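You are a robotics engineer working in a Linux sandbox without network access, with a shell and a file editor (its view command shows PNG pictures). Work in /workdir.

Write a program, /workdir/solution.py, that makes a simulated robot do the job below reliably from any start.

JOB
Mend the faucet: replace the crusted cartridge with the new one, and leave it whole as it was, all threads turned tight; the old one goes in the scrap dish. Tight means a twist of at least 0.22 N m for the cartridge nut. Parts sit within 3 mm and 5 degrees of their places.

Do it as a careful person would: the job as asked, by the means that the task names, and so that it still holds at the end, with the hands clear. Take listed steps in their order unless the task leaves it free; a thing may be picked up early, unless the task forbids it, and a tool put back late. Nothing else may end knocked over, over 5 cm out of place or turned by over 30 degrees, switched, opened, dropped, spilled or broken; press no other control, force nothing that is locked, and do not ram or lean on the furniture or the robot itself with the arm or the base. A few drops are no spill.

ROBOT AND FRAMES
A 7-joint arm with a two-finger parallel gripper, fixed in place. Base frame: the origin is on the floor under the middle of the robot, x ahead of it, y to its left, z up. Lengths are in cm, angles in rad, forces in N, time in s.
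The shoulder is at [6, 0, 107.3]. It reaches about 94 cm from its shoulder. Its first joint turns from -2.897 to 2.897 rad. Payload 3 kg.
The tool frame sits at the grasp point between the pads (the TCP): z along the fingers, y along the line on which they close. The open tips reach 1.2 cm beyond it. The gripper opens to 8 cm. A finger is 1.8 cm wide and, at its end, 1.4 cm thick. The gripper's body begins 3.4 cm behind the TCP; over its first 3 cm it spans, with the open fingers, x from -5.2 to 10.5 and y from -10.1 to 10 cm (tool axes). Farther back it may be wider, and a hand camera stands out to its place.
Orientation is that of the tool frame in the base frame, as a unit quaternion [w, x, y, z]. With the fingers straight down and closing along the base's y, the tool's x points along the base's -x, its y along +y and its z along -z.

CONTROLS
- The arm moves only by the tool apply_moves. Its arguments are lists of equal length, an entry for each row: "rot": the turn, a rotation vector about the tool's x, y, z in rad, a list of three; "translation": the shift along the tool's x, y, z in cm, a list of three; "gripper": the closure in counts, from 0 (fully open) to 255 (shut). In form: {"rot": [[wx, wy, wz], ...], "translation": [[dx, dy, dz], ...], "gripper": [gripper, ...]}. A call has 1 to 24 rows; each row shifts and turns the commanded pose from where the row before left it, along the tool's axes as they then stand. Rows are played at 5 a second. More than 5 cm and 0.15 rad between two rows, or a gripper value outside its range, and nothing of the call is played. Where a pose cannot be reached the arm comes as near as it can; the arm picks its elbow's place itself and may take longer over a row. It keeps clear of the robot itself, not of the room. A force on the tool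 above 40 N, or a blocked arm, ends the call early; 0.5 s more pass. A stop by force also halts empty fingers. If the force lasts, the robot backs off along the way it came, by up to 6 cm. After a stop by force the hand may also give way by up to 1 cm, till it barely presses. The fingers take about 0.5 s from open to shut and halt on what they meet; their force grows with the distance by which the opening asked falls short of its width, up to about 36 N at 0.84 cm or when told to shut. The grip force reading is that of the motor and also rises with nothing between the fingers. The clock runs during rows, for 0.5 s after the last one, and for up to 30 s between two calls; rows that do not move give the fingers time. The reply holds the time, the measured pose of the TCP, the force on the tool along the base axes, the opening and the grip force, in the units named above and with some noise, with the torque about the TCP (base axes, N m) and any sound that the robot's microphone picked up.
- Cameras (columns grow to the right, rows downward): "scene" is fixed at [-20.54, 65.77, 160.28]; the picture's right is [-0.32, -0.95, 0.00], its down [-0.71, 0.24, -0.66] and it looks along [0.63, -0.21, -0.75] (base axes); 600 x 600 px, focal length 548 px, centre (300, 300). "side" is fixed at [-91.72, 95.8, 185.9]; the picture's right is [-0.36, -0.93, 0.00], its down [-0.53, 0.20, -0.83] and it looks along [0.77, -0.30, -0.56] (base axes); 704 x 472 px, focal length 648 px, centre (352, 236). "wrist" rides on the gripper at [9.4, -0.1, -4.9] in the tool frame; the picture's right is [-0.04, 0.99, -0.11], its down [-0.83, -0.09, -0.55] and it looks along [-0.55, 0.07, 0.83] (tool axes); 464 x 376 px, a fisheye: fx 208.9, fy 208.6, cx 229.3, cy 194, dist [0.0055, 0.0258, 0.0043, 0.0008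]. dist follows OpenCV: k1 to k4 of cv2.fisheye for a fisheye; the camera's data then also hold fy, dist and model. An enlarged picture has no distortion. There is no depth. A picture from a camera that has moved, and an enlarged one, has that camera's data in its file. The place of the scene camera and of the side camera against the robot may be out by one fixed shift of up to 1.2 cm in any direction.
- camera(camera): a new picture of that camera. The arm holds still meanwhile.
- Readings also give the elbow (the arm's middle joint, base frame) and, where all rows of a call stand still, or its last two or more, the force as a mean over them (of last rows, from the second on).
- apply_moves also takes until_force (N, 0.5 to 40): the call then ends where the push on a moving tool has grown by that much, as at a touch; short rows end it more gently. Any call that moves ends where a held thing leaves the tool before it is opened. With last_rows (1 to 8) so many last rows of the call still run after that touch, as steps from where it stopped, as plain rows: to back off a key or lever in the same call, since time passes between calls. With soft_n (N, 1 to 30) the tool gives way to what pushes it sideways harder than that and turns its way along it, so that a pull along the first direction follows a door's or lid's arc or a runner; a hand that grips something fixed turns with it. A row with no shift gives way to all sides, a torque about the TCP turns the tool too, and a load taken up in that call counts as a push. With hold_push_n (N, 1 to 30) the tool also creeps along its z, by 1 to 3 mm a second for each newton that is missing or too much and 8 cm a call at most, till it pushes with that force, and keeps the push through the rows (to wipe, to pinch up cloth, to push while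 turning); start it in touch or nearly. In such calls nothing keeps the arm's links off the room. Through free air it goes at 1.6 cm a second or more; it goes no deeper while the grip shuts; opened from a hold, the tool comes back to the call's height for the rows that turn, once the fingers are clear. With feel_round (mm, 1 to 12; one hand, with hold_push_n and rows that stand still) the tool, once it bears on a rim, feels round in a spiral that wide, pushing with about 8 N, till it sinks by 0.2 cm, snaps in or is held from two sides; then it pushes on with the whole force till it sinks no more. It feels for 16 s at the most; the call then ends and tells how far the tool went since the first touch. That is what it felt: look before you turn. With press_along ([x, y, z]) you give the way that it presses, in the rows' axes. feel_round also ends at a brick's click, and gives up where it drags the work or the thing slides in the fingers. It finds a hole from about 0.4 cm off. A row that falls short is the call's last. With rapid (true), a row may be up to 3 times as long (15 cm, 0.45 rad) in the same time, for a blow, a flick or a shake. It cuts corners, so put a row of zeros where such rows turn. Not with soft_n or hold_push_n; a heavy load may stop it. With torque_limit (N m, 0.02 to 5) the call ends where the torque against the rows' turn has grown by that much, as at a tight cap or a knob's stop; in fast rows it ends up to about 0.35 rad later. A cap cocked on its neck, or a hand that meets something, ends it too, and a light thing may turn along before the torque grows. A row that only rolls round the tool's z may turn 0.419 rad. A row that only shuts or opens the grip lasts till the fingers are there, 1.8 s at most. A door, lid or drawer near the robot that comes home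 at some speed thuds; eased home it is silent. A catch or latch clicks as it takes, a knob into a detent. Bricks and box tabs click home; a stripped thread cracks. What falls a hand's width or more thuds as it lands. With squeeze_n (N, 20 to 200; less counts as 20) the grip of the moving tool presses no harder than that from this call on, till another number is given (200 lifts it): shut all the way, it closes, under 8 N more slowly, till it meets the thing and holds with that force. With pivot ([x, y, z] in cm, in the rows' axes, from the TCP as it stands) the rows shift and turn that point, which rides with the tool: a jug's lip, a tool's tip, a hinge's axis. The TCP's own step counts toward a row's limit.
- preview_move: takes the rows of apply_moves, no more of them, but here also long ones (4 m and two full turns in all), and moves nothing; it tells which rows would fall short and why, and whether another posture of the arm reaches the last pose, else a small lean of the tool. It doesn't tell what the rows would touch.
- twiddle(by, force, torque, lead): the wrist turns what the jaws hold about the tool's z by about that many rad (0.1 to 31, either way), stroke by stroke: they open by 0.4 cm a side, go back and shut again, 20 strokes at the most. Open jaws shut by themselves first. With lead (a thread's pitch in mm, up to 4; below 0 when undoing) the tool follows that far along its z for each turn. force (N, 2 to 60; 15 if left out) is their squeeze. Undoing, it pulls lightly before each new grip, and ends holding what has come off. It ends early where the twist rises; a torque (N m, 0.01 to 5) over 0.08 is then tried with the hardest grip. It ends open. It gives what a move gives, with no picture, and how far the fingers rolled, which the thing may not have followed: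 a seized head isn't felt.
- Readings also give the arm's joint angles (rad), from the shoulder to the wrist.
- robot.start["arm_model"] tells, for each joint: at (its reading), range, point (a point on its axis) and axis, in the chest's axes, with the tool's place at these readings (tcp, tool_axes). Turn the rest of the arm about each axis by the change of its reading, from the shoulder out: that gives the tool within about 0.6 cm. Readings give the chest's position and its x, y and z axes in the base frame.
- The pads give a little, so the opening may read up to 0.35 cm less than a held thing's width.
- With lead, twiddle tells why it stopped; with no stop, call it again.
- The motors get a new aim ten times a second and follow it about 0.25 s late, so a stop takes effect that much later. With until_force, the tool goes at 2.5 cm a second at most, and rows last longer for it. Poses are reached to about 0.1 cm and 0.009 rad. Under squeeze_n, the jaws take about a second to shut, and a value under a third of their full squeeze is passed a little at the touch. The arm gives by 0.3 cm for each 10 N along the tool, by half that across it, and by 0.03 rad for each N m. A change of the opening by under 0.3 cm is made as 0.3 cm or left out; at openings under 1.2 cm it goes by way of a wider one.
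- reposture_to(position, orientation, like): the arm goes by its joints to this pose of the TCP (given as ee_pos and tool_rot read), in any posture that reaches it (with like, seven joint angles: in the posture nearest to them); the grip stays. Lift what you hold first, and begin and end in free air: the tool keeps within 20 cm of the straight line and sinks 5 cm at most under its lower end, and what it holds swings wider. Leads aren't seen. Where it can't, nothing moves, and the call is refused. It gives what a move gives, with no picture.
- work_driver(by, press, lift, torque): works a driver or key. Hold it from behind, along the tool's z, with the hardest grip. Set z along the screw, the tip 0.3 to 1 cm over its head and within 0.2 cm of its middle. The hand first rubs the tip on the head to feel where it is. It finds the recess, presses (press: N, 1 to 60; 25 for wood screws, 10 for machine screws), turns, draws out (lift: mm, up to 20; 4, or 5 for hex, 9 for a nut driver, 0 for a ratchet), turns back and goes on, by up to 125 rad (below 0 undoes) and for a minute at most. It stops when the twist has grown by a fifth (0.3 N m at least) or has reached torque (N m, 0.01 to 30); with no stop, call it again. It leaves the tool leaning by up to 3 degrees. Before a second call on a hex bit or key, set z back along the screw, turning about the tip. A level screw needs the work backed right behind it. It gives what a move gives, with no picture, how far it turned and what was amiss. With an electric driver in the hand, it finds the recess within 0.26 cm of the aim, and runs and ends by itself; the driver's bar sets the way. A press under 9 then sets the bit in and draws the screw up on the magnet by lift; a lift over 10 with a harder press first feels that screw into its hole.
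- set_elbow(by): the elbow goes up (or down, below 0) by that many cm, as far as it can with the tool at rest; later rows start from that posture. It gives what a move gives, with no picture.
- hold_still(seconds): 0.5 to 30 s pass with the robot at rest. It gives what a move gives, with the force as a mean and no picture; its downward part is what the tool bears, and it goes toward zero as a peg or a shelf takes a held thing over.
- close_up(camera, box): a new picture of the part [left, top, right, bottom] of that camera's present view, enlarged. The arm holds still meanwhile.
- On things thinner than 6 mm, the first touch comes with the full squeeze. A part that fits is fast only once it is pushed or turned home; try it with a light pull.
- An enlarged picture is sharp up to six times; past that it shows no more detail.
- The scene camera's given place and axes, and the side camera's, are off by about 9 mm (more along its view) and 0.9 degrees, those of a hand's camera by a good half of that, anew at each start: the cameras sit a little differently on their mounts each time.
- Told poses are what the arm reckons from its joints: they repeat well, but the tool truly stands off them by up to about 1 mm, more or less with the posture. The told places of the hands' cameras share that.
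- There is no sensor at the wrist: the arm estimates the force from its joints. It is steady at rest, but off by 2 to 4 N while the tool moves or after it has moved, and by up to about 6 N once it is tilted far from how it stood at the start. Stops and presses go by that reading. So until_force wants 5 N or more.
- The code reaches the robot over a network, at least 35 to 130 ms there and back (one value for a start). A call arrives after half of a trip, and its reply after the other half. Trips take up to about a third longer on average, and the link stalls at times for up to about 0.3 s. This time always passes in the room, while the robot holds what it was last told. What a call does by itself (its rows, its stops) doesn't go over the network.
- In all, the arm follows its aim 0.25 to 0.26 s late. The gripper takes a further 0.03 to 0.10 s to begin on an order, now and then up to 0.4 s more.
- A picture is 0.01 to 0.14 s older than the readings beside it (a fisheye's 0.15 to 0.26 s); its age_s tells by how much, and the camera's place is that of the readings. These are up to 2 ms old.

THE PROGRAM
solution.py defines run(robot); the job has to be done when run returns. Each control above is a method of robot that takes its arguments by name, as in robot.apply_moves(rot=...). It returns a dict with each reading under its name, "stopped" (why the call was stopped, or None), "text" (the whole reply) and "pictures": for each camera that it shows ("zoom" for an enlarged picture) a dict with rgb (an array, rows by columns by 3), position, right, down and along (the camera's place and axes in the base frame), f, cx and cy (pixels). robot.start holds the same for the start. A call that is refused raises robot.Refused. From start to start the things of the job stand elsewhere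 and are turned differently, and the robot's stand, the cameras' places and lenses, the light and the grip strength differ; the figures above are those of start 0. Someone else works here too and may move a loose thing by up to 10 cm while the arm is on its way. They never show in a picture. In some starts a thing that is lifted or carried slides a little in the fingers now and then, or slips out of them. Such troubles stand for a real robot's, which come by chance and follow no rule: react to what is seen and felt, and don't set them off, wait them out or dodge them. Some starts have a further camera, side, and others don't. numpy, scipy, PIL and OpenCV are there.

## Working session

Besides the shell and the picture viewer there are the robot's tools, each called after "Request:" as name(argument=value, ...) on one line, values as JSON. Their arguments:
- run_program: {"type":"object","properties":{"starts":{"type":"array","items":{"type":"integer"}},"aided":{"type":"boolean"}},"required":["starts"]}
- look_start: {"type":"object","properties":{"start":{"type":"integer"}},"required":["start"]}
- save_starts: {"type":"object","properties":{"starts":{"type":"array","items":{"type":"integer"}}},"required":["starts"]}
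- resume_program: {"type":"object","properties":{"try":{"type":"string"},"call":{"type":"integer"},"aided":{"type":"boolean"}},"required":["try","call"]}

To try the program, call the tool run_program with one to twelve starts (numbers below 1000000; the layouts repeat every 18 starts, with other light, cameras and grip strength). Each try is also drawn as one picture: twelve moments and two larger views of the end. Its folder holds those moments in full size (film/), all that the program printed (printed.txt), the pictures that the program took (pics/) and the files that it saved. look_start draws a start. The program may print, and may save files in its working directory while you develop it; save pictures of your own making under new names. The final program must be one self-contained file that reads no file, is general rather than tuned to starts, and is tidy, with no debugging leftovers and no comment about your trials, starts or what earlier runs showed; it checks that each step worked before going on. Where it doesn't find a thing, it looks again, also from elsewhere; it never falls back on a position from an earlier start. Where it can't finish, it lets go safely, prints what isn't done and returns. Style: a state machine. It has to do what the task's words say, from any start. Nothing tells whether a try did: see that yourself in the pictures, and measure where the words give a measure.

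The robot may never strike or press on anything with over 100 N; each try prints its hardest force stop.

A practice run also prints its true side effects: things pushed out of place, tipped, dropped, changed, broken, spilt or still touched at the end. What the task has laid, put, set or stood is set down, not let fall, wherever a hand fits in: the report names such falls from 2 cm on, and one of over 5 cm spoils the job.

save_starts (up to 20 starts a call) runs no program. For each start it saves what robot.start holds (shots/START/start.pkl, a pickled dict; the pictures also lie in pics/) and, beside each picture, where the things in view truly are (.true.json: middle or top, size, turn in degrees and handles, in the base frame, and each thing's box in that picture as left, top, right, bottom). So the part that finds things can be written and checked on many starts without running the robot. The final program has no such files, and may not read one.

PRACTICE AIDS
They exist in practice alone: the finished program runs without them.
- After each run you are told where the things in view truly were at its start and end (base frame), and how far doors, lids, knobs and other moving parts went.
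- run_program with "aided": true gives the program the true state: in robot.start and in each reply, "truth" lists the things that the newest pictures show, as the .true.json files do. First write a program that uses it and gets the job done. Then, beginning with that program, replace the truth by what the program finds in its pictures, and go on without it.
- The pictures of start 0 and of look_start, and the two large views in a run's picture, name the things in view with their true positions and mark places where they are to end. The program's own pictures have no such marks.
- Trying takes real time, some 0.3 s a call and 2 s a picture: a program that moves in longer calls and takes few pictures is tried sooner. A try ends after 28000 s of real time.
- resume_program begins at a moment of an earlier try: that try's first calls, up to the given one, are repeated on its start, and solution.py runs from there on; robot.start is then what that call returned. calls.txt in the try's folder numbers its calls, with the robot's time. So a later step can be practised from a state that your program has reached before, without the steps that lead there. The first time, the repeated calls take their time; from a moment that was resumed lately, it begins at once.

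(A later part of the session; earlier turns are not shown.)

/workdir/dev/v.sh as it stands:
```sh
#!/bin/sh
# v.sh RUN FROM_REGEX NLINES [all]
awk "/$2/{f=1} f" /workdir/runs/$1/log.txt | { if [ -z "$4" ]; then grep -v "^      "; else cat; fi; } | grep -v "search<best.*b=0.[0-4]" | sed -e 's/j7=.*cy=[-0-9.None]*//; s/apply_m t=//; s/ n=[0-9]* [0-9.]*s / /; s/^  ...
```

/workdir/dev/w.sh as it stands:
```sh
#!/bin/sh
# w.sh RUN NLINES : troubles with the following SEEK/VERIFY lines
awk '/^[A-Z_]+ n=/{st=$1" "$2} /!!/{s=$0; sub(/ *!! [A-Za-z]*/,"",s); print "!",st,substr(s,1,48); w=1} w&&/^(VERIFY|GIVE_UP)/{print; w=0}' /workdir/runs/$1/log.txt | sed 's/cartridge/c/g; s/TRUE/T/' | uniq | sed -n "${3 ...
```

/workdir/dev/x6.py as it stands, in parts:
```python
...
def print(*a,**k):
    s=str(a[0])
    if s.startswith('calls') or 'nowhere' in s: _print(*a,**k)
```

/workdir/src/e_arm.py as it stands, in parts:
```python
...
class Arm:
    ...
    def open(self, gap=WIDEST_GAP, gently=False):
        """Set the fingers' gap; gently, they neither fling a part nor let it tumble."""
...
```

Request:
run_program(starts=[140,141,142,143,144,145,146,147,148,149,150,151], aided=true)

```text
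start 140: the program ran to its end; ended at 739 s after 329 calls; force stops 0; side effects: none; picture: runs/053_start140/film.png
truly, at the start (base frame, cm): new cartridge middle [59.1, 72.5, 77.4], turned -70.0 degrees; faucet shroud middle [58.1, 33.6, 82.2], turned -82.0 degrees; faucet lever middle [58.6, 30.0, 85.6], turned -82.0 degrees; faucet scrap top [57.1, 7.2, 74.4], turned -106.0 degrees
truly, at the end (base frame, cm): new cartridge middle [58.0, 33.5, 82.8], turned -83.0 degrees; faucet shroud middle [58.1, 33.6, 82.2], turned -80.0 degrees; faucet lever middle [58.6, 30.0, 85.6], turned -82.0 degrees; crusted cartridge middle [57.3, 7.2, 77.7], turned -30.0 degrees; faucet scrap top [57.1, 7.2, 74.4], turned -106.0 degrees; leaflet middle [85.5, 45.3, 87.6], turned -69.0 degrees; scrap dish middle [57.1, 7.2, 75.5], turned -106.0 degrees
park (cartridge nut): it slipped out of the fingers
The faucet is mended.
calls 329 pics 54 real 682

start 141: the program ran to its end; ended at 1072 s after 523 calls; force stops 0; side effects: none; picture: runs/053_start141/film.png
truly, at the start (base frame, cm): new cartridge middle [13.6, 77.6, 76.4], turned -156.0 degrees; faucet shroud middle [26.0, 63.5, 81.1], turned -30.0 degrees; faucet lever middle [29.0, 61.8, 84.3], turned -30.0 degrees; faucet scrap top [56.7, 38.5, 73.6], turned -66.0 degrees
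truly, at the end (base frame, cm): new cartridge middle [25.9, 63.5, 81.6], turned -30.0 degrees; faucet shroud middle [26.0, 63.5, 81.1], turned -105.0 degrees; faucet lever middle [29.0, 61.8, 84.3], turned -30.0 degrees; crusted cartridge middle [56.8, 38.7, 76.8], turned -10.0 degrees; faucet scrap top [56.7, 38.5, 73.6], turned -66.0 degrees; leaflet middle [44.2, 86.5, 86.8], turned -12.0 degrees
insert (shroud): it slipped out of the fingers
seek (shroud): the arm met something on its way
The faucet is mended.
calls 523 pics 94 real 977

start 142: the program ran to its end; ended at 867 s after 388 calls; force stops 0; side effects: none; picture: runs/053_start142/film.png
truly, at the start (base frame, cm): new cartridge middle [31.4, 75.4, 76.9], turned -117.0 degrees; faucet shroud middle [34.6, 46.2, 81.9], turned -48.0 degrees; faucet lever middle [37.1, 43.5, 85.4], turned -48.0 degrees; faucet scrap top [62.2, 20.0, 73.9], turned -68.0 degrees; leaflet middle [64.6, 53.9, 86.7], turned -68.0 degrees
truly, at the end (base frame, cm): new cartridge middle [34.5, 46.1, 82.5], turned -48.0 degrees; faucet shroud middle [34.6, 46.2, 81.9], turned -53.0 degrees; faucet lever middle [37.1, 43.5, 85.4], turned -47.0 degrees; crusted cartridge middle [62.1, 20.1, 77.3], turned -30.0 degrees; faucet scrap top [62.2, 20.0, 73.9], turned -68.0 degrees; leaflet middle [64.6, 53.9, 86.7], turned -68.0 degrees
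lift (cartridge nut): it slipped out of the fingers
insert (shroud): it slipped out of the fingers
The faucet is mended.
calls 388 pics 64 real 719

start 143: the program ran to its end; ended at 630 s after 297 calls; force stops 0; side effects: none; picture: runs/053_start143/film.png
truly, at the start (base frame, cm): new cartridge middle [10.7, 56.3, 76.7], turned 69.0 degrees; faucet shroud middle [26.0, 54.0, 81.5], turned -44.0 degrees; faucet lever middle [28.5, 51.6, 84.8], turned -44.0 degrees; faucet scrap top [39.0, 24.3, 73.8], turned -69.0 degrees
truly, at the end (base frame, cm): new cartridge middle [25.8, 53.9, 82.1], turned -43.0 degrees; faucet shroud middle [26.0, 54.0, 81.5], turned -45.0 degrees; faucet lever middle [28.6, 51.6, 84.8], turned -43.0 degrees; crusted cartridge middle [38.8, 24.3, 77.1], turned -10.0 degrees; faucet scrap top [39.0, 24.3, 73.8], turned -69.0 degrees; leaflet middle [43.3, 67.2, 86.2], turned -31.0 degrees; scrap dish middle [39.0, 24.3, 74.9], turned -69.0 degrees
The faucet is mended.
calls 297 pics 47 real 580

start 144: the program ran to its end; ended at 1025 s after 500 calls; force stops 0; side effects: none; picture: runs/053_start144/film.png
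truly, at the start (base frame, cm): new cartridge middle [33.4, 69.1, 77.1], turned -175.0 degrees; faucet shroud middle [36.0, 55.2, 81.9], turned -43.0 degrees; faucet lever middle [38.6, 52.8, 85.2], turned -43.0 degrees; faucet scrap top [41.8, 30.5, 74.2], turned -30.0 degrees; scrap dish middle [41.8, 30.5, 75.2], turned -30.0 degrees
truly, at the end (base frame, cm): new cartridge middle [35.9, 55.1, 82.4], turned -43.0 degrees; faucet shroud middle [36.0, 55.2, 81.9], turned -43.0 degrees; faucet lever middle [38.5, 52.7, 85.2], turned -43.0 degrees; crusted cartridge middle [42.0, 30.8, 77.5], turned -10.0 degrees; faucet scrap top [41.8, 30.5, 74.2], turned -30.0 degrees; leaflet middle [43.9, 81.0, 87.2], turned -47.0 degrees; scrap dish middle [41.8, 30.5, 75.2], turned -30.0 degrees
approach (new cartridge): it is not where it was
park (new cartridge): it slipped out of the fingers
lift (new cartridge): it slipped out of the fingers
release (new cartridge): it is not where it was
insert (lever): it slipped out of the fingers
The faucet is mended.
calls 500 pics 85 real 886

start 145: the program ran to its end; ended at 1160 s after 542 calls; force stops 0; side effects: none; picture: runs/053_start145/film.png
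truly, at the start (base frame, cm): new cartridge middle [45.3, 21.9, 77.1], turned -180.0 degrees; faucet shroud middle [57.5, 9.1, 82.0], turned -97.0 degrees; faucet lever middle [57.0, 5.5, 85.4], turned -97.0 degrees; faucet scrap top [45.3, -12.7, 74.1], turned -76.0 degrees; scrap dish middle [45.3, -12.7, 75.1], turned -76.0 degrees
truly, at the end (base frame, cm): new cartridge middle [57.3, 9.1, 82.6], turned -97.0 degrees; faucet shroud middle [57.5, 9.1, 82.0], turned -98.0 degrees; faucet lever middle [57.0, 5.5, 85.4], turned -97.0 degrees; crusted cartridge middle [45.9, -12.4, 77.5], turned 65.0 degrees; faucet scrap top [45.3, -12.7, 74.1], turned -76.0 degrees; leaflet middle [80.6, 8.5, 86.8], turned -100.0 degrees; scrap dish middle [45.3, -12.7, 75.1], turned -76.0 degrees
park (cartridge nut): it slipped out of the fingers
scrap (crusted cartridge): it slipped out of the fingers
drag (crusted cartridge): the fingers met something on their way round it
drag (crusted cartridge): the fingers met something on their way round it
approach (cartridge nut): it is not where it was
The faucet is mended.
calls 542 pics 86 real 1003

start 146: the program ran to its end; ended at 605 s after 292 calls; force stops 0; side effects: none; picture: runs/053_start146/film.png
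truly, at the start (base frame, cm): new cartridge middle [17.5, 71.1, 77.7], turned 33.0 degrees; faucet shroud middle [48.3, 56.5, 82.5], turned -47.0 degrees; faucet lever middle [50.7, 53.9, 85.7], turned -47.0 degrees; faucet scrap top [71.0, 30.5, 74.8], turned -8.0 degrees
truly, at the end (base frame, cm): new cartridge middle [48.2, 56.4, 83.0], turned -47.0 degrees; faucet shroud middle [48.3, 56.5, 82.5], turned -50.0 degrees; faucet lever middle [50.7, 53.9, 85.7], turned -47.0 degrees; crusted cartridge middle [71.1, 30.9, 78.0], turned -10.0 degrees; faucet scrap top [71.0, 30.5, 74.8], turned -8.0 degrees; leaflet middle [59.5, 74.2, 86.7], turned -55.0 degrees; scrap dish middle [71.0, 30.5, 75.8], turned -8.0 degrees
The faucet is mended.
calls 292 pics 47 real 554

start 147: the program ran to its end; ended at 1058 s after 512 calls; force stops 0; side effects: none; picture: runs/053_start147/film.png
truly, at the start (base frame, cm): new cartridge middle [18.2, 78.4, 77.6], turned -160.0 degrees; faucet shroud middle [30.4, 71.5, 82.4], turned -41.0 degrees; faucet lever middle [33.0, 69.2, 85.6], turned -41.0 degrees; faucet scrap top [46.6, 47.6, 74.8], turned -25.0 degrees
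truly, at the end (base frame, cm): new cartridge middle [30.3, 71.4, 82.9], turned -40.0 degrees; faucet shroud middle [30.4, 71.5, 82.4], turned -44.0 degrees; faucet lever middle [33.0, 69.2, 85.6], turned -41.0 degrees; crusted cartridge middle [46.7, 47.6, 78.0], turned 10.0 degrees; faucet scrap top [46.6, 47.6, 74.8], turned -25.0 degrees; leaflet middle [60.5, 86.7, 88.2], turned -56.0 degrees; scrap dish middle [46.6, 47.6, 75.8], turned -25.0 degrees
lift (shroud): it slipped out of the fingers
insert (lever): it slipped out of the fingers
release (lever): it is not where it was
The faucet is mended.
calls 512 pics 88 real 907

start 148: the program ran to its end; ended at 1135 s after 606 calls; force stops 0; side effects: none; picture: runs/053_start148/film.png
truly, at the start (base frame, cm): new cartridge middle [9.5, 64.8, 76.5], turned 90.0 degrees; faucet shroud middle [20.8, 52.5, 81.3], turned -36.0 degrees; faucet lever middle [23.6, 50.5, 84.5], turned -36.0 degrees; faucet scrap top [33.2, 29.5, 73.7], turned -47.0 degrees; scrap dish middle [33.2, 29.5, 74.7], turned -47.0 degrees
truly, at the end (base frame, cm): new cartridge middle [20.7, 52.5, 81.8], turned -35.0 degrees; faucet shroud middle [20.8, 52.5, 81.3], turned -43.0 degrees; faucet lever middle [23.6, 50.5, 84.5], turned -35.0 degrees; crusted cartridge middle [33.2, 29.7, 76.9], turned 10.0 degrees; faucet scrap top [33.2, 29.5, 73.7], turned -47.0 degrees; leaflet middle [41.5, 63.3, 86.6], turned -19.0 degrees; scrap dish middle [33.2, 29.5, 74.7], turned -47.0 degrees
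insert (cartridge nut): it slipped out of the fingers
insert (cartridge nut): it slipped out of the fingers
park (cartridge nut): it slipped out of the fingers
lift (shroud): it slipped out of the fingers
insert (shroud): it slipped out of the fingers
insert (shroud): it slipped out of the fingers
approach (shroud): it is not where it was
The faucet is mended.
calls 606 pics 107 real 937

start 149: the program ran to its end; ended at 732 s after 305 calls; force stops 0; side effects: none; picture: runs/053_start149/film.png
truly, at the start (base frame, cm): new cartridge middle [14.8, 79.1, 77.9], turned -84.0 degrees; faucet shroud middle [37.1, 64.0, 82.8], turned -51.0 degrees; faucet lever middle [39.4, 61.2, 86.1], turned -51.0 degrees; faucet scrap top [50.2, 39.8, 74.9], turned 0.0 degrees; scrap dish middle [50.2, 39.8, 76.0], turned 0.0 degrees
truly, at the end (base frame, cm): new cartridge middle [37.0, 63.9, 83.3], turned -51.0 degrees; faucet shroud middle [37.1, 64.0, 82.8], turned -48.0 degrees; faucet lever middle [39.4, 61.2, 86.1], turned -51.0 degrees; crusted cartridge middle [50.2, 39.9, 78.3], turned -10.0 degrees; faucet scrap top [50.2, 39.8, 74.9], turned 0.0 degrees; leaflet middle [61.6, 67.5, 88.6], turned -44.0 degrees; scrap dish middle [50.2, 39.8, 76.0], turned 0.0 degrees
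The faucet is mended.
calls 305 pics 47 real 674

start 150: the program ran to its end; ended at 605 s after 291 calls; force stops 0; side effects: none; picture: runs/053_start150/film.png
truly, at the start (base frame, cm): new cartridge middle [14.6, 71.7, 77.5], turned 7.0 degrees; faucet shroud middle [26.6, 61.0, 82.4], turned -37.0 degrees; faucet lever middle [29.4, 58.8, 85.7], turned -37.0 degrees; faucet scrap top [39.8, 35.2, 74.6], turned -49.0 degrees; leaflet middle [41.5, 77.3, 87.3], turned -39.0 degrees; scrap dish middle [39.8, 35.2, 75.7], turned -49.0 degrees
truly, at the end (base frame, cm): new cartridge middle [26.5, 60.9, 82.9], turned -37.0 degrees; faucet shroud middle [26.6, 61.0, 82.4], turned -38.0 degrees; faucet lever middle [29.5, 58.9, 85.7], turned -37.0 degrees; crusted cartridge middle [40.1, 35.4, 77.9], turned 10.0 degrees; faucet scrap top [39.8, 35.2, 74.6], turned -49.0 degrees; leaflet middle [41.5, 77.3, 87.3], turned -39.0 degrees; scrap dish middle [39.8, 35.2, 75.7], turned -49.0 degrees
The faucet is mended.
calls 291 pics 47 real 560

start 151: the program ran to its end; ended at 724 s after 334 calls; force stops 0; side effects: none; picture: runs/053_start151/film.png
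truly, at the start (base frame, cm): new cartridge middle [10.5, 51.1, 76.6], turned 115.0 degrees; faucet shroud middle [26.0, 54.0, 81.4], turned -49.0 degrees; faucet lever middle [28.3, 51.4, 84.6], turned -49.0 degrees; faucet scrap top [45.2, 33.5, 73.8], turned -93.0 degrees; scrap dish middle [45.2, 33.5, 74.9], turned -93.0 degrees
truly, at the end (base frame, cm): new cartridge middle [25.8, 53.9, 81.9], turned -48.0 degrees; faucet shroud middle [26.0, 54.0, 81.4], turned -48.0 degrees; faucet lever middle [28.3, 51.4, 84.6], turned -48.0 degrees; crusted cartridge middle [45.3, 33.7, 77.0], turned -10.0 degrees; faucet scrap top [45.2, 33.5, 73.8], turned -93.0 degrees; leaflet middle [38.1, 76.4, 86.4], turned -55.0 degrees; scrap dish middle [45.2, 33.5, 74.9], turned -93.0 degrees
The faucet is mended.
calls 334 pics 50 real 671
```

```bash
cd /workdir && for r in 141 144 145 147 148; do echo == $r; dev/w.sh 053_start$r 40; done; grep -B32 -A8 "met something on its way" runs/053_start141/log.txt | sed -e 's/j7=.*cy=[-0-9.None]*//; s/apply_m t=//; s/^ *//' | cut -c1-150
```

```text
== 141
! INSERT n=247 ('it slipped out of the fingers')
! SEEK n=250 ('the arm met something on its way')
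VERIFY n=390 shroud (-13.04,66.93,76.61) y9.9 t179.9 T (-13.00,67.00,73.2) y-166.0 t180
== 144
! APPROACH n=156 ('it is not where it was')
VERIFY n=175 new c (30.89,75.36,73.90) y-169.7 t0.3 T (30.80,75.50,73.8) y-170.0 t0
! PARK n=192 ('it slipped out of the fingers')
VERIFY n=210 new c (23.68,70.79,75.59) y159.6 t90.2 T (22.50,67.80,73.3) y160.0 t90
! LIFT n=268 ('it slipped out of the fingers')
VERIFY n=284 new c (23.28,70.74,75.55) y-18.9 t90.2 T (22.00,67.80,73.3) y-20.0 t90
! RELEASE n=306 ('it is not where it was')
VERIFY n=329 new c (21.61,68.74,73.89) y-24.0 t0.5 T (21.60,68.60,73.8) y-25.0 t0
! INSERT n=450 ('it slipped out of the fingers')
VERIFY n=471 lever (21.10,57.00,73.88) y-80.6 t0.2 T (21.14,57.11,73.8) y-81.0 t0
== 145
! PARK n=108 ('it slipped out of the fingers')
VERIFY n=127 c nut (57.83,42.68,73.75) y3.2 t0.1 T (57.80,42.70,73.7) y-43.0 t0
! SCRAP n=144 ('it slipped out of the fingers')
VERIFY n=162 crusted c (52.79,0.12,75.51) y-6.7 t90.2 T (52.20,-3.10,73.3) y-7.0 t90
! DRAG n=185 ('the fingers met something on their way round i
VERIFY n=204 crusted c (52.00,-1.70,75.53) y-8.0 t90.4 T (51.40,-4.90,72.8) y-8.0 t90
! DRAG n=204 ('the fingers met something on their way round i
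VERIFY n=225 crusted c (52.01,-1.72,75.51) y-8.1 t90.4 T (51.40,-4.90,72.8) y-8.0 t90
! APPROACH n=387 ('it is not where it was')
VERIFY n=434 c nut (51.64,44.79,73.73) y0.8 t0.1 T (51.60,44.80,73.7) y-41.0 t0
== 147
! LIFT n=69 ('it slipped out of the fingers')
VERIFY n=89 shroud (30.26,71.54,80.86) y-40.6 t0.4 T (30.40,71.60,80.8) y-44.0 t0
! INSERT n=308 ('it slipped out of the fingers')
VERIFY n=355 lever (30.07,57.70,77.26) y95.2 t175.9 T (29.90,61.30,74.3) y95.0 t176
! RELEASE n=428 ('it is not where it was')
VERIFY n=478 lever (27.95,56.10,74.49) y-32.0 t0.5 T (28.03,56.05,74.4) y-32.0 t0
== 148
! INSERT n=206 ('it slipped out of the fingers')
VERIFY n=227 c nut (-2.87,67.58,73.32) y5.8 t0.5 T (-2.90,67.60,73.3) y54.0 t0
! INSERT n=242 ('it slipped out of the fingers')
VERIFY n=288 c nut (9.14,58.60,75.72) y72.8 t90.2 T (10.20,58.20,72.5) y72.0 t90
! PARK n=304 ('it slipped out of the fingers')
VERIFY n=322 c nut (5.37,60.60,75.67) y148.7 t89.9 T (5.90,61.60,72.9) y-32.0 t90
! LIFT n=420 ('it slipped out of the fingers')
VERIFY n=439 shroud (3.22,52.67,73.32) y-5.5 t0.1 T (3.20,52.70,73.3) y6.0 t0
! INSERT n=450 ('it slipped out of the fingers')
VERIFY n=470 shroud (3.09,52.56,73.31) y-2.3 t0.1 T (3.10,52.60,73.3) y4.0 t0
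! INSERT n=481 ('it slipped out of the fingers')
VERIFY n=498 shroud (1.03,48.96,73.30) y-1.2 t0.1 T (1.00,49.00,73.3) y-2.0 t0
! APPROACH n=498 ('it is not where it was')
VERIFY n=545 shroud (6.44,41.52,73.29) y1.0 t0.3 T (6.40,41.50,73.3) y-2.0 t0
249 set_elb t=589.4 n=0 {'by': 20} p=[-6.43, 68.58, 83.31] F=[0.0, 0.1, -0.8] gap=5.15    
250 590.6 n=17  p=[-1.04, 67.71, 83.22] F=[-0.4, 0.7, 0.4] gap=3.38    stopped in row 3: the held thing left the tool; the commanded pose is 
!! Dropped('it slipped out of the fingers')
SEEK n=250 shroud (-1.12,67.70,80.18) y12.3 t0.3 TRUE (-13.00,67.00,73.2) y-166.0 t178
251 592.6 n=6  p=[-1.02, 67.71, 83.25] F=[0.3, -0.1, 0.1] gap=5.77    
252 594.7 n=7  p=[-1.02, 67.69, 88.2] F=[0.6, -1.3, -1.1] gap=5.77    
search<on_a_finger pic42 b=0.19 (-0.97,67.99,85.71) y7.4 t3.9 n=16 0.2s TRUE (-13.00,67.00,73.2) y-166.0 t180
255 597.6 n=4  p=[-1.1, 67.69, 99.24] F=[1.7, 0.1, -1.0] gap=5.77    
256 598.9 n=2  p=[-1.12, 67.69, 99.24] F=[1.5, 0.1, -0.6] gap=7.98    
257 600.9 n=6  p=[-1.14, 61.67, 99.31] F=[0.1, 0.5, 0.5] gap=7.98    
258 602.4 n=4  p=[-1.15, 61.67, 92.2] F=[1.3, -1.2, 1.1] gap=7.98    
259 605.4 n=10 {'until_force': 10} p=[-1.11, 61.62, 86.16] F=[0.0, -1.3, 3.1] gap=7.98    
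262 610.3 n=14  p=[4.84, 67.64, 86.19] F=[0.3, -0.9, 0.7] gap=7.98    
263 611.1 n=1 {'until_force': 10} p=[4.9, 67.73, 86.2] F=[-1.1, -2.5, 0.3] gap=7.98    
266 set_elb t=613.6 n=0 {'by': 20} p=[4.89, 67.68, 86.23] F=[0.1, -1.3, -0.9] gap=7.98    
267 617.4 n=15  p=[-1.05, 73.7, 86.31] F=[-0.3, -0.5, 0.7] gap=7.98    
268 618.2 n=1 {'until_force': 10} p=[-1.13, 73.76, 86.21] F=[1.3, -0.4, 1.7] gap=7.98    
search<best pic45 b=0.06 (2.19,64.94,73.13) y-9.1 t0.8 n=113 1.6s TRUE (-13.00,67.00,73.2) y-166.0 t180
search<best pic45 b=0.09 (3.33,65.45,75.84) y-71.1 t89.7 n=2712 2.3s TRUE (-13.00,67.00,73.2) y-166.0 t180
search<best pic45 b=0.05 (3.99,68.08,76.49) y-1.5 t179.8 n=113 0.9s TRUE (-13.00,67.00,73.2) y-166.0 t180
search<best pic45 b=0.08 (3.19,65.68,76.63) y-62.2 t80.3 n=48 1.2s TRUE (-13.00,67.00,73.2) y-166.0 t180
search<best pic45 b=0.49 (6.80,63.63,75.60) y5.5 t171.2 n=15000 4.6s TRUE (-13.00,67.00,73.2) y-166.0 t180
271 627.6 n=5  p=[-1.06, 73.69, 101.21] F=[-0.6, -0.8, 1.0] gap=7.98    
272 set_elb t=629.2 n=0 {'by': 20} p=[-1.09, 73.7, 101.21] F=[0.3, 0.8, 0.2] gap=7.98    
273 631.0 n=6  p=[4.89, 73.73, 101.18] F=[0.4, -0.4, 0.4] gap=7.98    
274 631.9 n=1 {'until_force': 10} p=[4.95, 73.69, 101.22] F=[-0.5, -1.0, 0.6] gap=7.98    
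277 636.9 n=15  p=[10.93, 55.6, 101.32] F=[1.4, -0.9, 0.5] gap=7.98    
278 637.8 n=1 {'until_force': 10} p=[10.87, 55.68, 101.25] F=[0.5, -0.8, 1.0] gap=7.98    
281 643.0 n=16  p=[-13.06, 61.67, 101.35] F=[0.8, -0.5, 2.2] gap=7.98    
282 643.9 n=1 {'until_force': 10} p=[-13.23, 61.75, 101.25] F=[1.3, 0.2, 1.3] gap=7.98    
search<find_dish pic48 b=0.31 (55.78,39.22,73.25) y21.7 t0.0 n=720 1.5s TRUE (-13.00,67.00,73.2) y-166.0 t180
285 648.6 n=4  p=[-17.27, 64.8, 101.23] F=[0.6, -0.4, 0.2] gap=7.98    stopped in row 4: the arm was blocked (arm near the robot's body); the
!! Trouble('the arm met something on its way')
SEEK n=285 shroud None TRUE (-13.00,67.00,73.2) y-166.0 t180
286 650.7 n=7  p=[-17.13, 64.81, 106.26] F=[0.9, -0.1, -1.2] gap=7.98    
search<on_a_finger pic49 b=0.27 (-17.46,65.59,103.43) y-82.2 t5.7 n=16 0.2s TRUE (-13.00,67.00,73.2) y-166.0 t180
289 656.9 n=13  p=[20.1, 63.44, 106.23] F=[0.1, -1.8, 0.6] gap=7.98    
290 658.1 n=3  p=[19.98, 63.53, 101.33] F=[-0.9, -1.6, 2.1] gap=7.98    
291 661.1 n=10 {'until_force': 10} p=[20.0, 63.48, 95.31] F=[-0.6, -0.8, 1.7] gap=7.98    
294 665.9 n=13  p=[25.93, 57.54, 95.31] F=[-0.6, -0.3, 1.5] gap=7.98    
295 666.7 n=1 {'until_force': 10} p=[26.02, 57.49, 95.31] F=[1.1, -0.5, 1.3] gap=7.98    
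```

```bash
cd /workdir && ls runs/053_start141/pics | head -5; ls runs/053_start141/film; cat > /tmp/a.py <<'E'
import pickle,glob
for r in sorted(glob.glob('/workdir/runs/053_*'))+['/workdir/runs/052_start139']:
    R=pickle.load(open(r+'/rec.pkl','rb'))
    print(r[-3:],[x[1]['position'] for x in R[:4] if x[0]=='view' and x[2] is None][1:])
E
python3 /tmp/a.py; grep -h "blocked" runs/0[345]*/log.txt | cut -c1-60,110-220 | head; grep -l "blocked" runs/*/log.txt
```

```text
000_scene.json
000_scene.png
000_side.json
000_side.png
000_wrist.json
00_0s.png
01_33s.png
02_63s.png
03_97s.png
04_122s.png
05_250s.png
06_311s.png
07_430s.png
08_582s.png
09_806s.png
10_945s.png
11_1072s.png
140 [array([ -0.62,  61.  , 159.9 ])]
141 [array([ 80.17,  17.95, 157.51])]
142 [array([  9.4 , -55.28, 159.74])]
143 [array([ 46.63, -15.58, 147.32])]
144 [array([-36.9 ,  69.97, 142.06])]
145 [array([ 21.56,  63.94, 144.3 ])]
146 [array([-31.37,  62.66, 142.2 ])]
147 [array([ 36.34,  -6.16, 145.01])]
148 [array([-37.14,  38.64, 142.94])]
149 [array([-34.1 ,  79.7 , 135.92])]
150 [array([ 49.96,   3.47, 154.28])]
151 [array([-44.43,  78.01, 135.87])]
139 [array([-29.96,  31.99, 153.  ])]
      285 apply_m t=648.6 n=4  p=[-17.27, 64.8, 101.23] F=[0.0   stopped in row 4: the arm was blocked (arm near the robot's body); the
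runs/053_start141/log.txt
```

View /workdir/runs/053_start141/film.png

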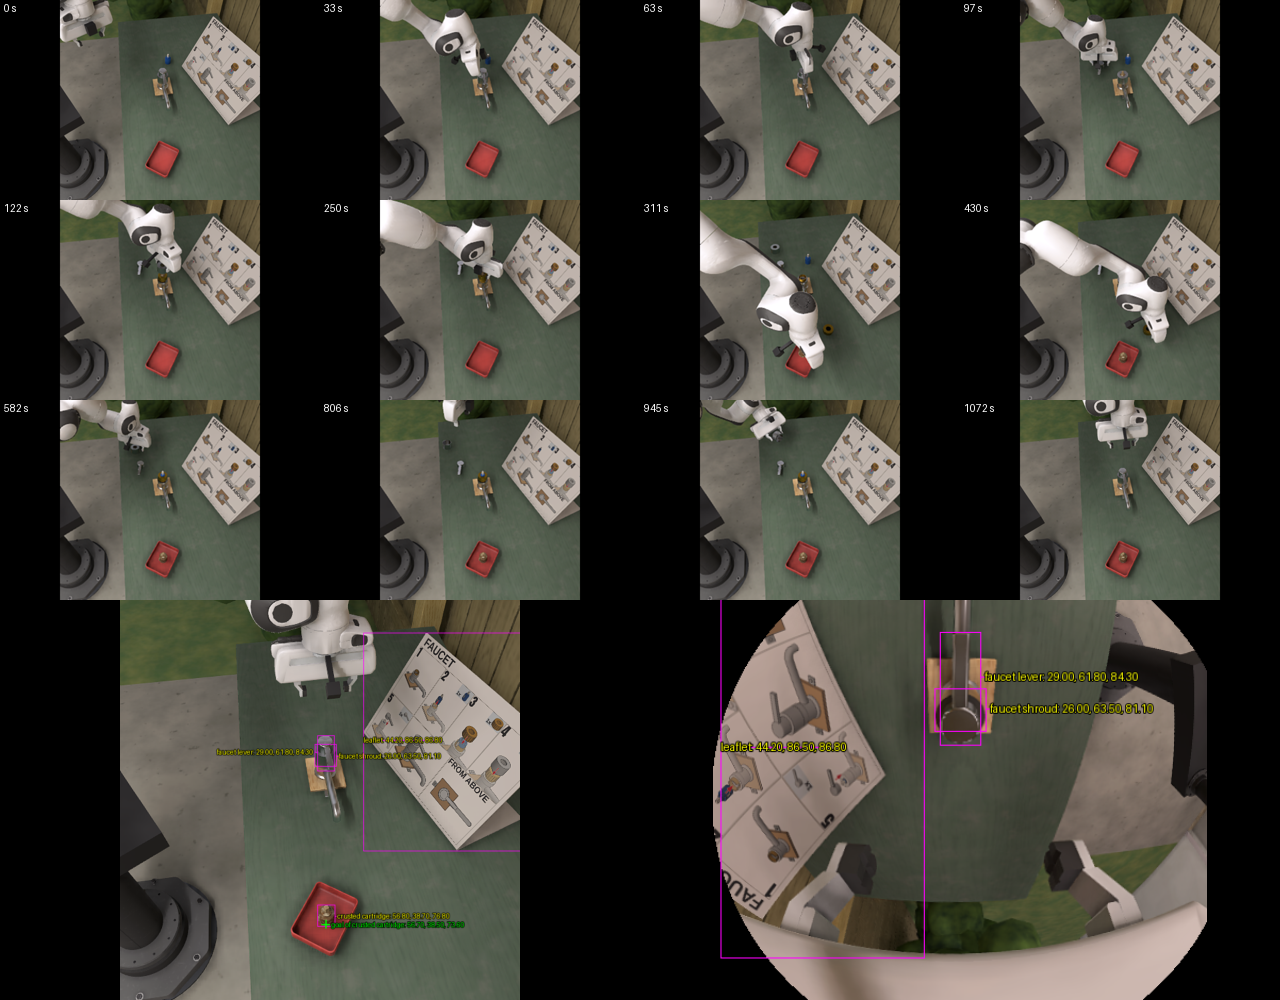

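```bash
cd /workdir && cat > /tmp/a.py <<'E'
import pickle,glob,numpy as np,re,math
np.set_printoptions(precision=3,suppress=True)
for s in sorted(glob.glob('shots/*'))[:2]:
    S=pickle.load(open(s+'/start.pkl','rb')); m=S['arm_model']; print({k:np.round(v,2).tolist() for k,v in m.items()})
for r in sorted(glob.glob('runs/0[45]*/log.txt')):
    P=np.array([eval(m) for m in re.findall(r' p=(\[.*?\])',open(r).read())])
    if len(P):
        b=np.degrees(np.arctan2(P[:,1],P[:,0]-6)); i=b.argmax()
        if b[i]>104: print(r[5:17],round(b[i]),P[i],round(b.min()))
E
python3 /tmp/a.py; dev/v.sh 053_start141 "SEEK n=285" 200 all | grep -v "^best" | awk 'NR%3==0' | cut -c1-100 | head -60
```

```text
on_a_finger pic49 b=0.27 (-17.46,65.59,103.43) y-82.2 t5.7 TRUE (-13.00,67.00,73.2) y-166.0 t180
291 661.1 n=10 {'until_force': 10} p=[20.0, 63.48, 95.31] F=[-0.6, -0.8, 1.7] gap=7.98    
298 673.6 n=24  p=[26.02, 69.46, 95.33] F=[1.6, -0.6, 0.4] gap=7.98    
303 685.3 n=2  p=[62.76, 38.82, 92.29] F=[0.0, -0.3, -0.5] gap=7.98    
308 694.2 n=1 {'until_force': 10} p=[56.72, 32.88, 86.22] F=[1.2, -0.2, 1.4] gap=7.98    
315 708.7 n=3  p=[50.73, 38.86, 93.21] F=[0.9, -1.0, -1.0] gap=7.98    
318 714.3 n=1 {'until_force': 12} p=[15.42, 64.07, 93.27] F=[-0.3, 0.8, 0.5] gap=7.98    
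323 720.6 n=1 {'until_force': 10} p=[27.38, 52.03, 93.18] F=[-0.8, -0.7, 0.5] gap=7.98    
330 736.3 n=3  p=[37.38, 71.01, 93.22] F=[-0.9, -0.7, 1.1] gap=7.98    
335 744.1 n=1 {'until_force': 10} p=[31.34, 58.9, 93.23] F=[0.3, 0.7, 1.4] gap=7.98    
342 set_elb t=758.3 n=0 {'by': 20} p=[19.5, 70.91, 93.22] F=[0.4, -0.7, -0.3] gap=7.98    
347 766.1 n=17  p=[26.56, 56.12, 93.26] F=[-1.2, 0.4, -0.1] gap=7.98    
352 772.8 n=1 {'until_force': 12} p=[26.45, 74.06, 93.38] F=[1.0, -0.1, -0.8] gap=7.98    
357 784.1 n=1 {'until_force': 10} p=[24.42, 74.92, 93.23] F=[0.6, -1.2, 0.6] gap=7.98    
364 795.9 n=12  p=[12.46, 62.89, 93.32] F=[0.5, -0.1, 1.4] gap=7.98    
369 808.3 n=8  p=[-7.65, 69.76, 107.3] F=[2.2, -0.5, 1.2] gap=7.98    
374 815.5 n=17  p=[16.29, 63.98, 107.12] F=[-1.2, -0.7, 1.2] gap=7.98    
379 825.0 n=9  p=[-14.38, 73.29, 90.58] F=[-0.2, 0.9, 1.5] gap=7.98    
384 833.9 n=1 {'until_force': 10} p=[-8.25, 67.33, 84.74] F=[-0.8, -0.5, 0.0] gap=7.98    
VERIFY n=390 shroud (-13.04,66.93,76.61) y9.9 t179.9 TRUE (-13.00,67.00,73.2) y-166.0 t180
392 854.2 n=10 {'until_force': 10} p=[-13.03, 66.89, 79.09] F=[-0.1, 0.6, 1.2] gap=7.98    
confirm pic74 b=0.79 (-13.02,66.97,76.61) y9.9 t179.9 TRUE (-13.00,67.00,73.2) y-166.0 t180
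399 863.3 n=3 {'squeeze_n': 30} p=[-13.04, 66.97, 75.12] F=[0.5, 0.5, 0.0] gap=5.13    
inspect_grip pic75 b=0.81 (-13.04,66.94,78.60) y9.9 t179.9 TRUE (-13.00,67.00,75.2) y-166.0 t180
403 867.9 n=4  p=[-13.08, 66.97, 82.22] F=[1.3, 0.4, -0.8] gap=5.13    
408 878.4 n=10 {'until_force': 8} p=[-6.38, 70.98, 78.03] F=[0.1, 1.1, 0.9] gap=5.13    
410 884.8 n=7  p=[-6.33, 71.01, 75.99] F=[-0.5, 1.4, 0.7] gap=7.73    
confirm pic77 b=0.58 (-4.35,70.93,76.18) y104.6 t95.5 TRUE (-6.10,70.90,72.6) y-90.0 t90
on_a_finger pic78 b=0.17 (-0.60,72.73,87.46) y100.0 t95.0 TRUE (-6.10,70.90,72.6) y-90.0 t90
420 900.0 n=15  p=[-6.09, 76.93, 99.2] F=[-0.7, -0.6, -0.8] gap=8.0    
425 909.8 n=15  p=[-0.12, 70.9, 86.18] F=[-1.2, 1.7, 1.8] gap=8.0    
430 916.4 n=1 {'until_force': 10} p=[-5.99, 64.98, 86.3] F=[0.6, 0.0, 0.6] gap=8.0    
433 927.8 n=17  p=[-7.54, 70.96, 86.24] F=[-0.7, -2.2, 1.0] gap=8.0    
437 935.6 n=16 {'until_force': 8} p=[-7.58, 71.0, 75.8] F=[0.5, -2.0, 3.1] gap=7.71    
440 939.0 n=5  p=[-7.57, 71.08, 75.72] F=[-1.8, -0.8, 2.3] gap=5.7    
442 941.9 n=4  p=[-7.52, 71.04, 77.87] F=[-0.5, -1.2, 0.5] gap=5.22    
PARK n=444 shroud (-4.38,71.05,77.97) y-90.2 t89.9 TRUE (-6.00,71.10,74.7) y-89.0 t90
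447 950.8 n=1 {'until_force': 10} p=[-6.54, 68.63, 84.41] F=[1.1, -0.3, -0.5] gap=5.22    
RELEASE n=451 shroud (-6.47,68.50,73.25) y-140.4 t0.3 TRUE (-6.40,68.50,73.3) y145.0 t0
454 963.9 n=2  p=[-5.73, 67.02, 80.57] F=[0.6, 2.0, 0.0] gap=7.73    
APPROACH n=456 shroud (-6.48,68.53,73.25) y-140.4 t0.3 TRUE (-6.40,68.50,73.3) y145.0 t0
459 971.7 n=7  p=[-6.42, 68.51, 81.73] F=[-0.4, -0.5, 1.5] gap=8.0    
463 977.1 n=7 {'until_force': 8} p=[-6.47, 68.42, 76.3] F=[0.9, -0.4, 1.8] gap=7.71    
GRIP n=466 shroud (-6.45,68.50,73.25) y-140.4 t0.3 TRUE (-6.40,68.50,73.3) y145.0 t0
LIFT n=468 shroud (-6.45,68.50,73.25) y-140.4 t0.3 TRUE (-6.40,68.60,73.2) y145.0 t0
470 985.6 n=4  p=[-6.48, 68.53, 83.29] F=[0.1, 0.9, -0.6] gap=5.08    
473 992.4 n=4 {'until_force': 10} p=[25.92, 63.48, 88.9] F=[-0.7, 2.4, 1.0] gap=5.08    
476 994.8 n=1 {'until_force': 12} p=[26.0, 63.42, 88.78] F=[0.4, 1.0, 1.2] gap=5.08    
479 1000.0 n=24 {'until_force': 6} p=[26.03, 63.5, 85.0] F=[-0.2, -1.1, 1.0] gap=5.08    stopped in 
PRESS n=481 shroud (25.96,63.49,79.41) y-29.8 t0.0 TRUE (26.00,63.50,79.4) y-105.0 t5
RELEASE n=483 shroud (25.96,63.49,79.41) y-29.8 t0.0 TRUE (26.00,63.50,79.4) y-105.0 t0
486 1020.2 n=2  p=[26.05, 63.52, 86.42] F=[1.0, -0.6, -0.9] gap=7.71    
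NEXT_STEP n=488 lever (5.95,63.59,73.25) y-40.8 t0.4 TRUE (6.00,63.56,73.3) y-41.0 t0
490 1025.5 n=2  p=[5.94, 63.6, 84.11] F=[1.1, -0.9, 0.4] gap=8.0    
494 1031.3 n=2  p=[5.87, 63.51, 78.06] F=[0.0, -0.2, 1.1] gap=6.3    
GRIP n=497 lever (5.92,63.59,73.25) y-40.8 t0.4 TRUE (6.00,63.56,73.3) y-41.0 t0
LIFT n=499 lever (5.92,63.59,73.25) y-40.8 t0.4 TRUE (6.10,63.66,73.2) y-41.0 t0
501 1041.1 n=4  p=[5.96, 63.66, 82.36] F=[0.1, 0.7, -2.0] gap=3.84    
504 1046.5 n=5 {'until_force': 10} p=[25.88, 63.51, 87.99] F=[0.1, 1.2, 0.9] gap=3.84    
507 1048.9 n=1 {'until_force': 12} p=[25.93, 63.6, 87.87] F=[1.9, 0.8, 1.2] gap=3.84    Traceback (most recent call last):
  File "/tmp/a.py", line 4, in <module>
    S=pickle.load(open(s+'/start.pkl','rb')); m=S['arm_model']; print({k:np.round(v,2).tolist() for k,v in m.items()})
                                                                         ~~~~~~~~^^^^^
    return _wrapfunc(a, 'round', decimals=decimals, out=out)
    return _wrapit(obj, method, *args, **kwds)
    result = getattr(arr, method)(*args, **kwds)
numpy._core._exceptions._UFuncOutputCastingError: Cannot cast ufunc 'multiply' output from dtype('float64') to dtype('bool') with casting rule 'same_kind'
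```

```bash
cd /workdir && sed -i 's/np.round(v,2).tolist()/np.round(np.array(v,float),2).tolist()/; s/\[:2\]:/[:1]:/' /tmp/a.py && python3 /tmp/a.py; grep -E "^      (28[1-6]|36[89]|37[0-9]) " runs/053_start141/log.txt | cut -c1-140
```

```text
{'at': [0.23, -0.75, -0.03, 2.58, -0.02, 1.31, 0.21], 'range': [[-2.86, 2.86], [-1.73, 1.73], [-2.86, 2.86], [0.1, 3.04], [-2.86, 2.86], [-0.58, 3.12], [-3.65, 2.08]], 'point': [[6.0, 0.0, 0.0], [6.0, 0.0, 0.0], [-15.03, -4.93, 23.07], [-9.11, -3.79, 28.7], [29.26, 4.4, 26.82], [29.26, 4.4, 26.82], [37.86, 6.27, 16.12]], 'axis': [[0.0, 0.0, 1.0], [-0.23, 0.97, 0.0], [-0.67, -0.16, 0.73], [-0.21, 0.98, 0.02], [0.94, 0.21, -0.26], [-0.21, 0.98, 0.0], [0.0, 0.0, -1.0]], 'slides': [0.0, 0.0, 0.0, 0.0, 0.0, 0.0, 0.0], 'tcp': [37.87, 6.27, 6.12], 'tool_axes': [[-1.0, 0.0, -0.0], [0.0, 1.0, 0.0], [0.0, 0.0, -1.0]]}
044_start112 105 [-11.96  67.55  77.9 ] 33
044_start115 105 [-7.72 50.98 99.46] 40
044_start117 112 [-23.24  71.92  93.66] 29
044_start121 108 [-8.35 45.09 99.43] 40
048_start126 105 [-12.79  70.24 101.89] 28
048_start130 108 [-12.11  56.1  101.25] 36
048_start132 113 [-24.16  71.55  97.24] 30
048_start133 106 [ -8.42  51.33 101.27] 56
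048_start134 109 [-13.58  55.79 101.25] 40
052_start139 123 [-36.43  64.5   96.29] 36
053_start141 111 [-20.3   67.27  84.68] 33
053_start143 106 [ -6.33  43.72 112.39] 37
053_start148 115 [-17.02  48.92 101.35] 30
      281 apply_m t=643.0 n=16  p=[-13.06, 61.67, 101.35] F=[0.8, -0.5, 2.2] gap=7.98 j7=1.564 j3=-0.202 cy=-30.0   
      282 apply_m t=643.9 n=1 {'until_force': 10} p=[-13.23, 61.75, 101.25] F=[1.3, 0.2, 1.3] gap=7.98 j7=1.559 j3=-0.199 cy=-30.0   
      285 apply_m t=648.6 n=4  p=[-17.27, 64.8, 101.23] F=[0.6, -0.4, 0.2] gap=7.98 j7=1.559 j3=-0.161 cy=-30.0   stopped in row 4: the arm 
      286 apply_m t=650.7 n=7  p=[-17.13, 64.81, 106.26] F=[0.9, -0.1, -1.2] gap=7.98 j7=1.566 j3=-0.154 cy=-30.0   
      368 apply_m t=806.0 n=5  p=[12.54, 62.95, 107.31] F=[0.1, -0.4, -0.4] gap=7.98 j7=0.916 j3=-0.449 cy=-30.0   
      369 apply_m t=808.3 n=8  p=[-7.65, 69.76, 107.3] F=[2.2, -0.5, 1.2] gap=7.98 j7=1.504 j3=-0.368 cy=-30.0   
      370 apply_m t=809.2 n=1 {'until_force': 12} p=[-7.82, 69.92, 107.3] F=[0.6, -1.1, 1.7] gap=7.98 j7=1.517 j3=-0.368 cy=-30.0   
      371 apply_m t=810.1 n=1 {'until_force': 10} p=[-7.69, 69.96, 107.19] F=[-0.7, -0.2, 1.2] gap=7.98 j7=1.511 j3=-0.367 cy=-30.0   
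      374 apply_m t=815.5 n=17  p=[16.29, 63.98, 107.12] F=[-1.2, -0.7, 1.2] gap=7.98 j7=-0.833 j3=-0.19 cy=-30.0   
      375 apply_m t=816.4 n=1 {'until_force': 10} p=[16.26, 63.89, 107.3] F=[0.9, 1.3, -0.4] gap=7.98 j7=-0.826 j3=-0.192 cy=-30.0   
      378 apply_m t=822.4 n=18  p=[-14.22, 73.37, 107.35] F=[0.9, -1.2, 0.0] gap=7.98 j7=-2.532 j3=0.188 cy=-30.0   
      379 apply_m t=825.0 n=9  p=[-14.38, 73.29, 90.58] F=[-0.2, 0.9, 1.5] gap=7.98 j7=-2.519 j3=0.175 cy=-30.0   
```

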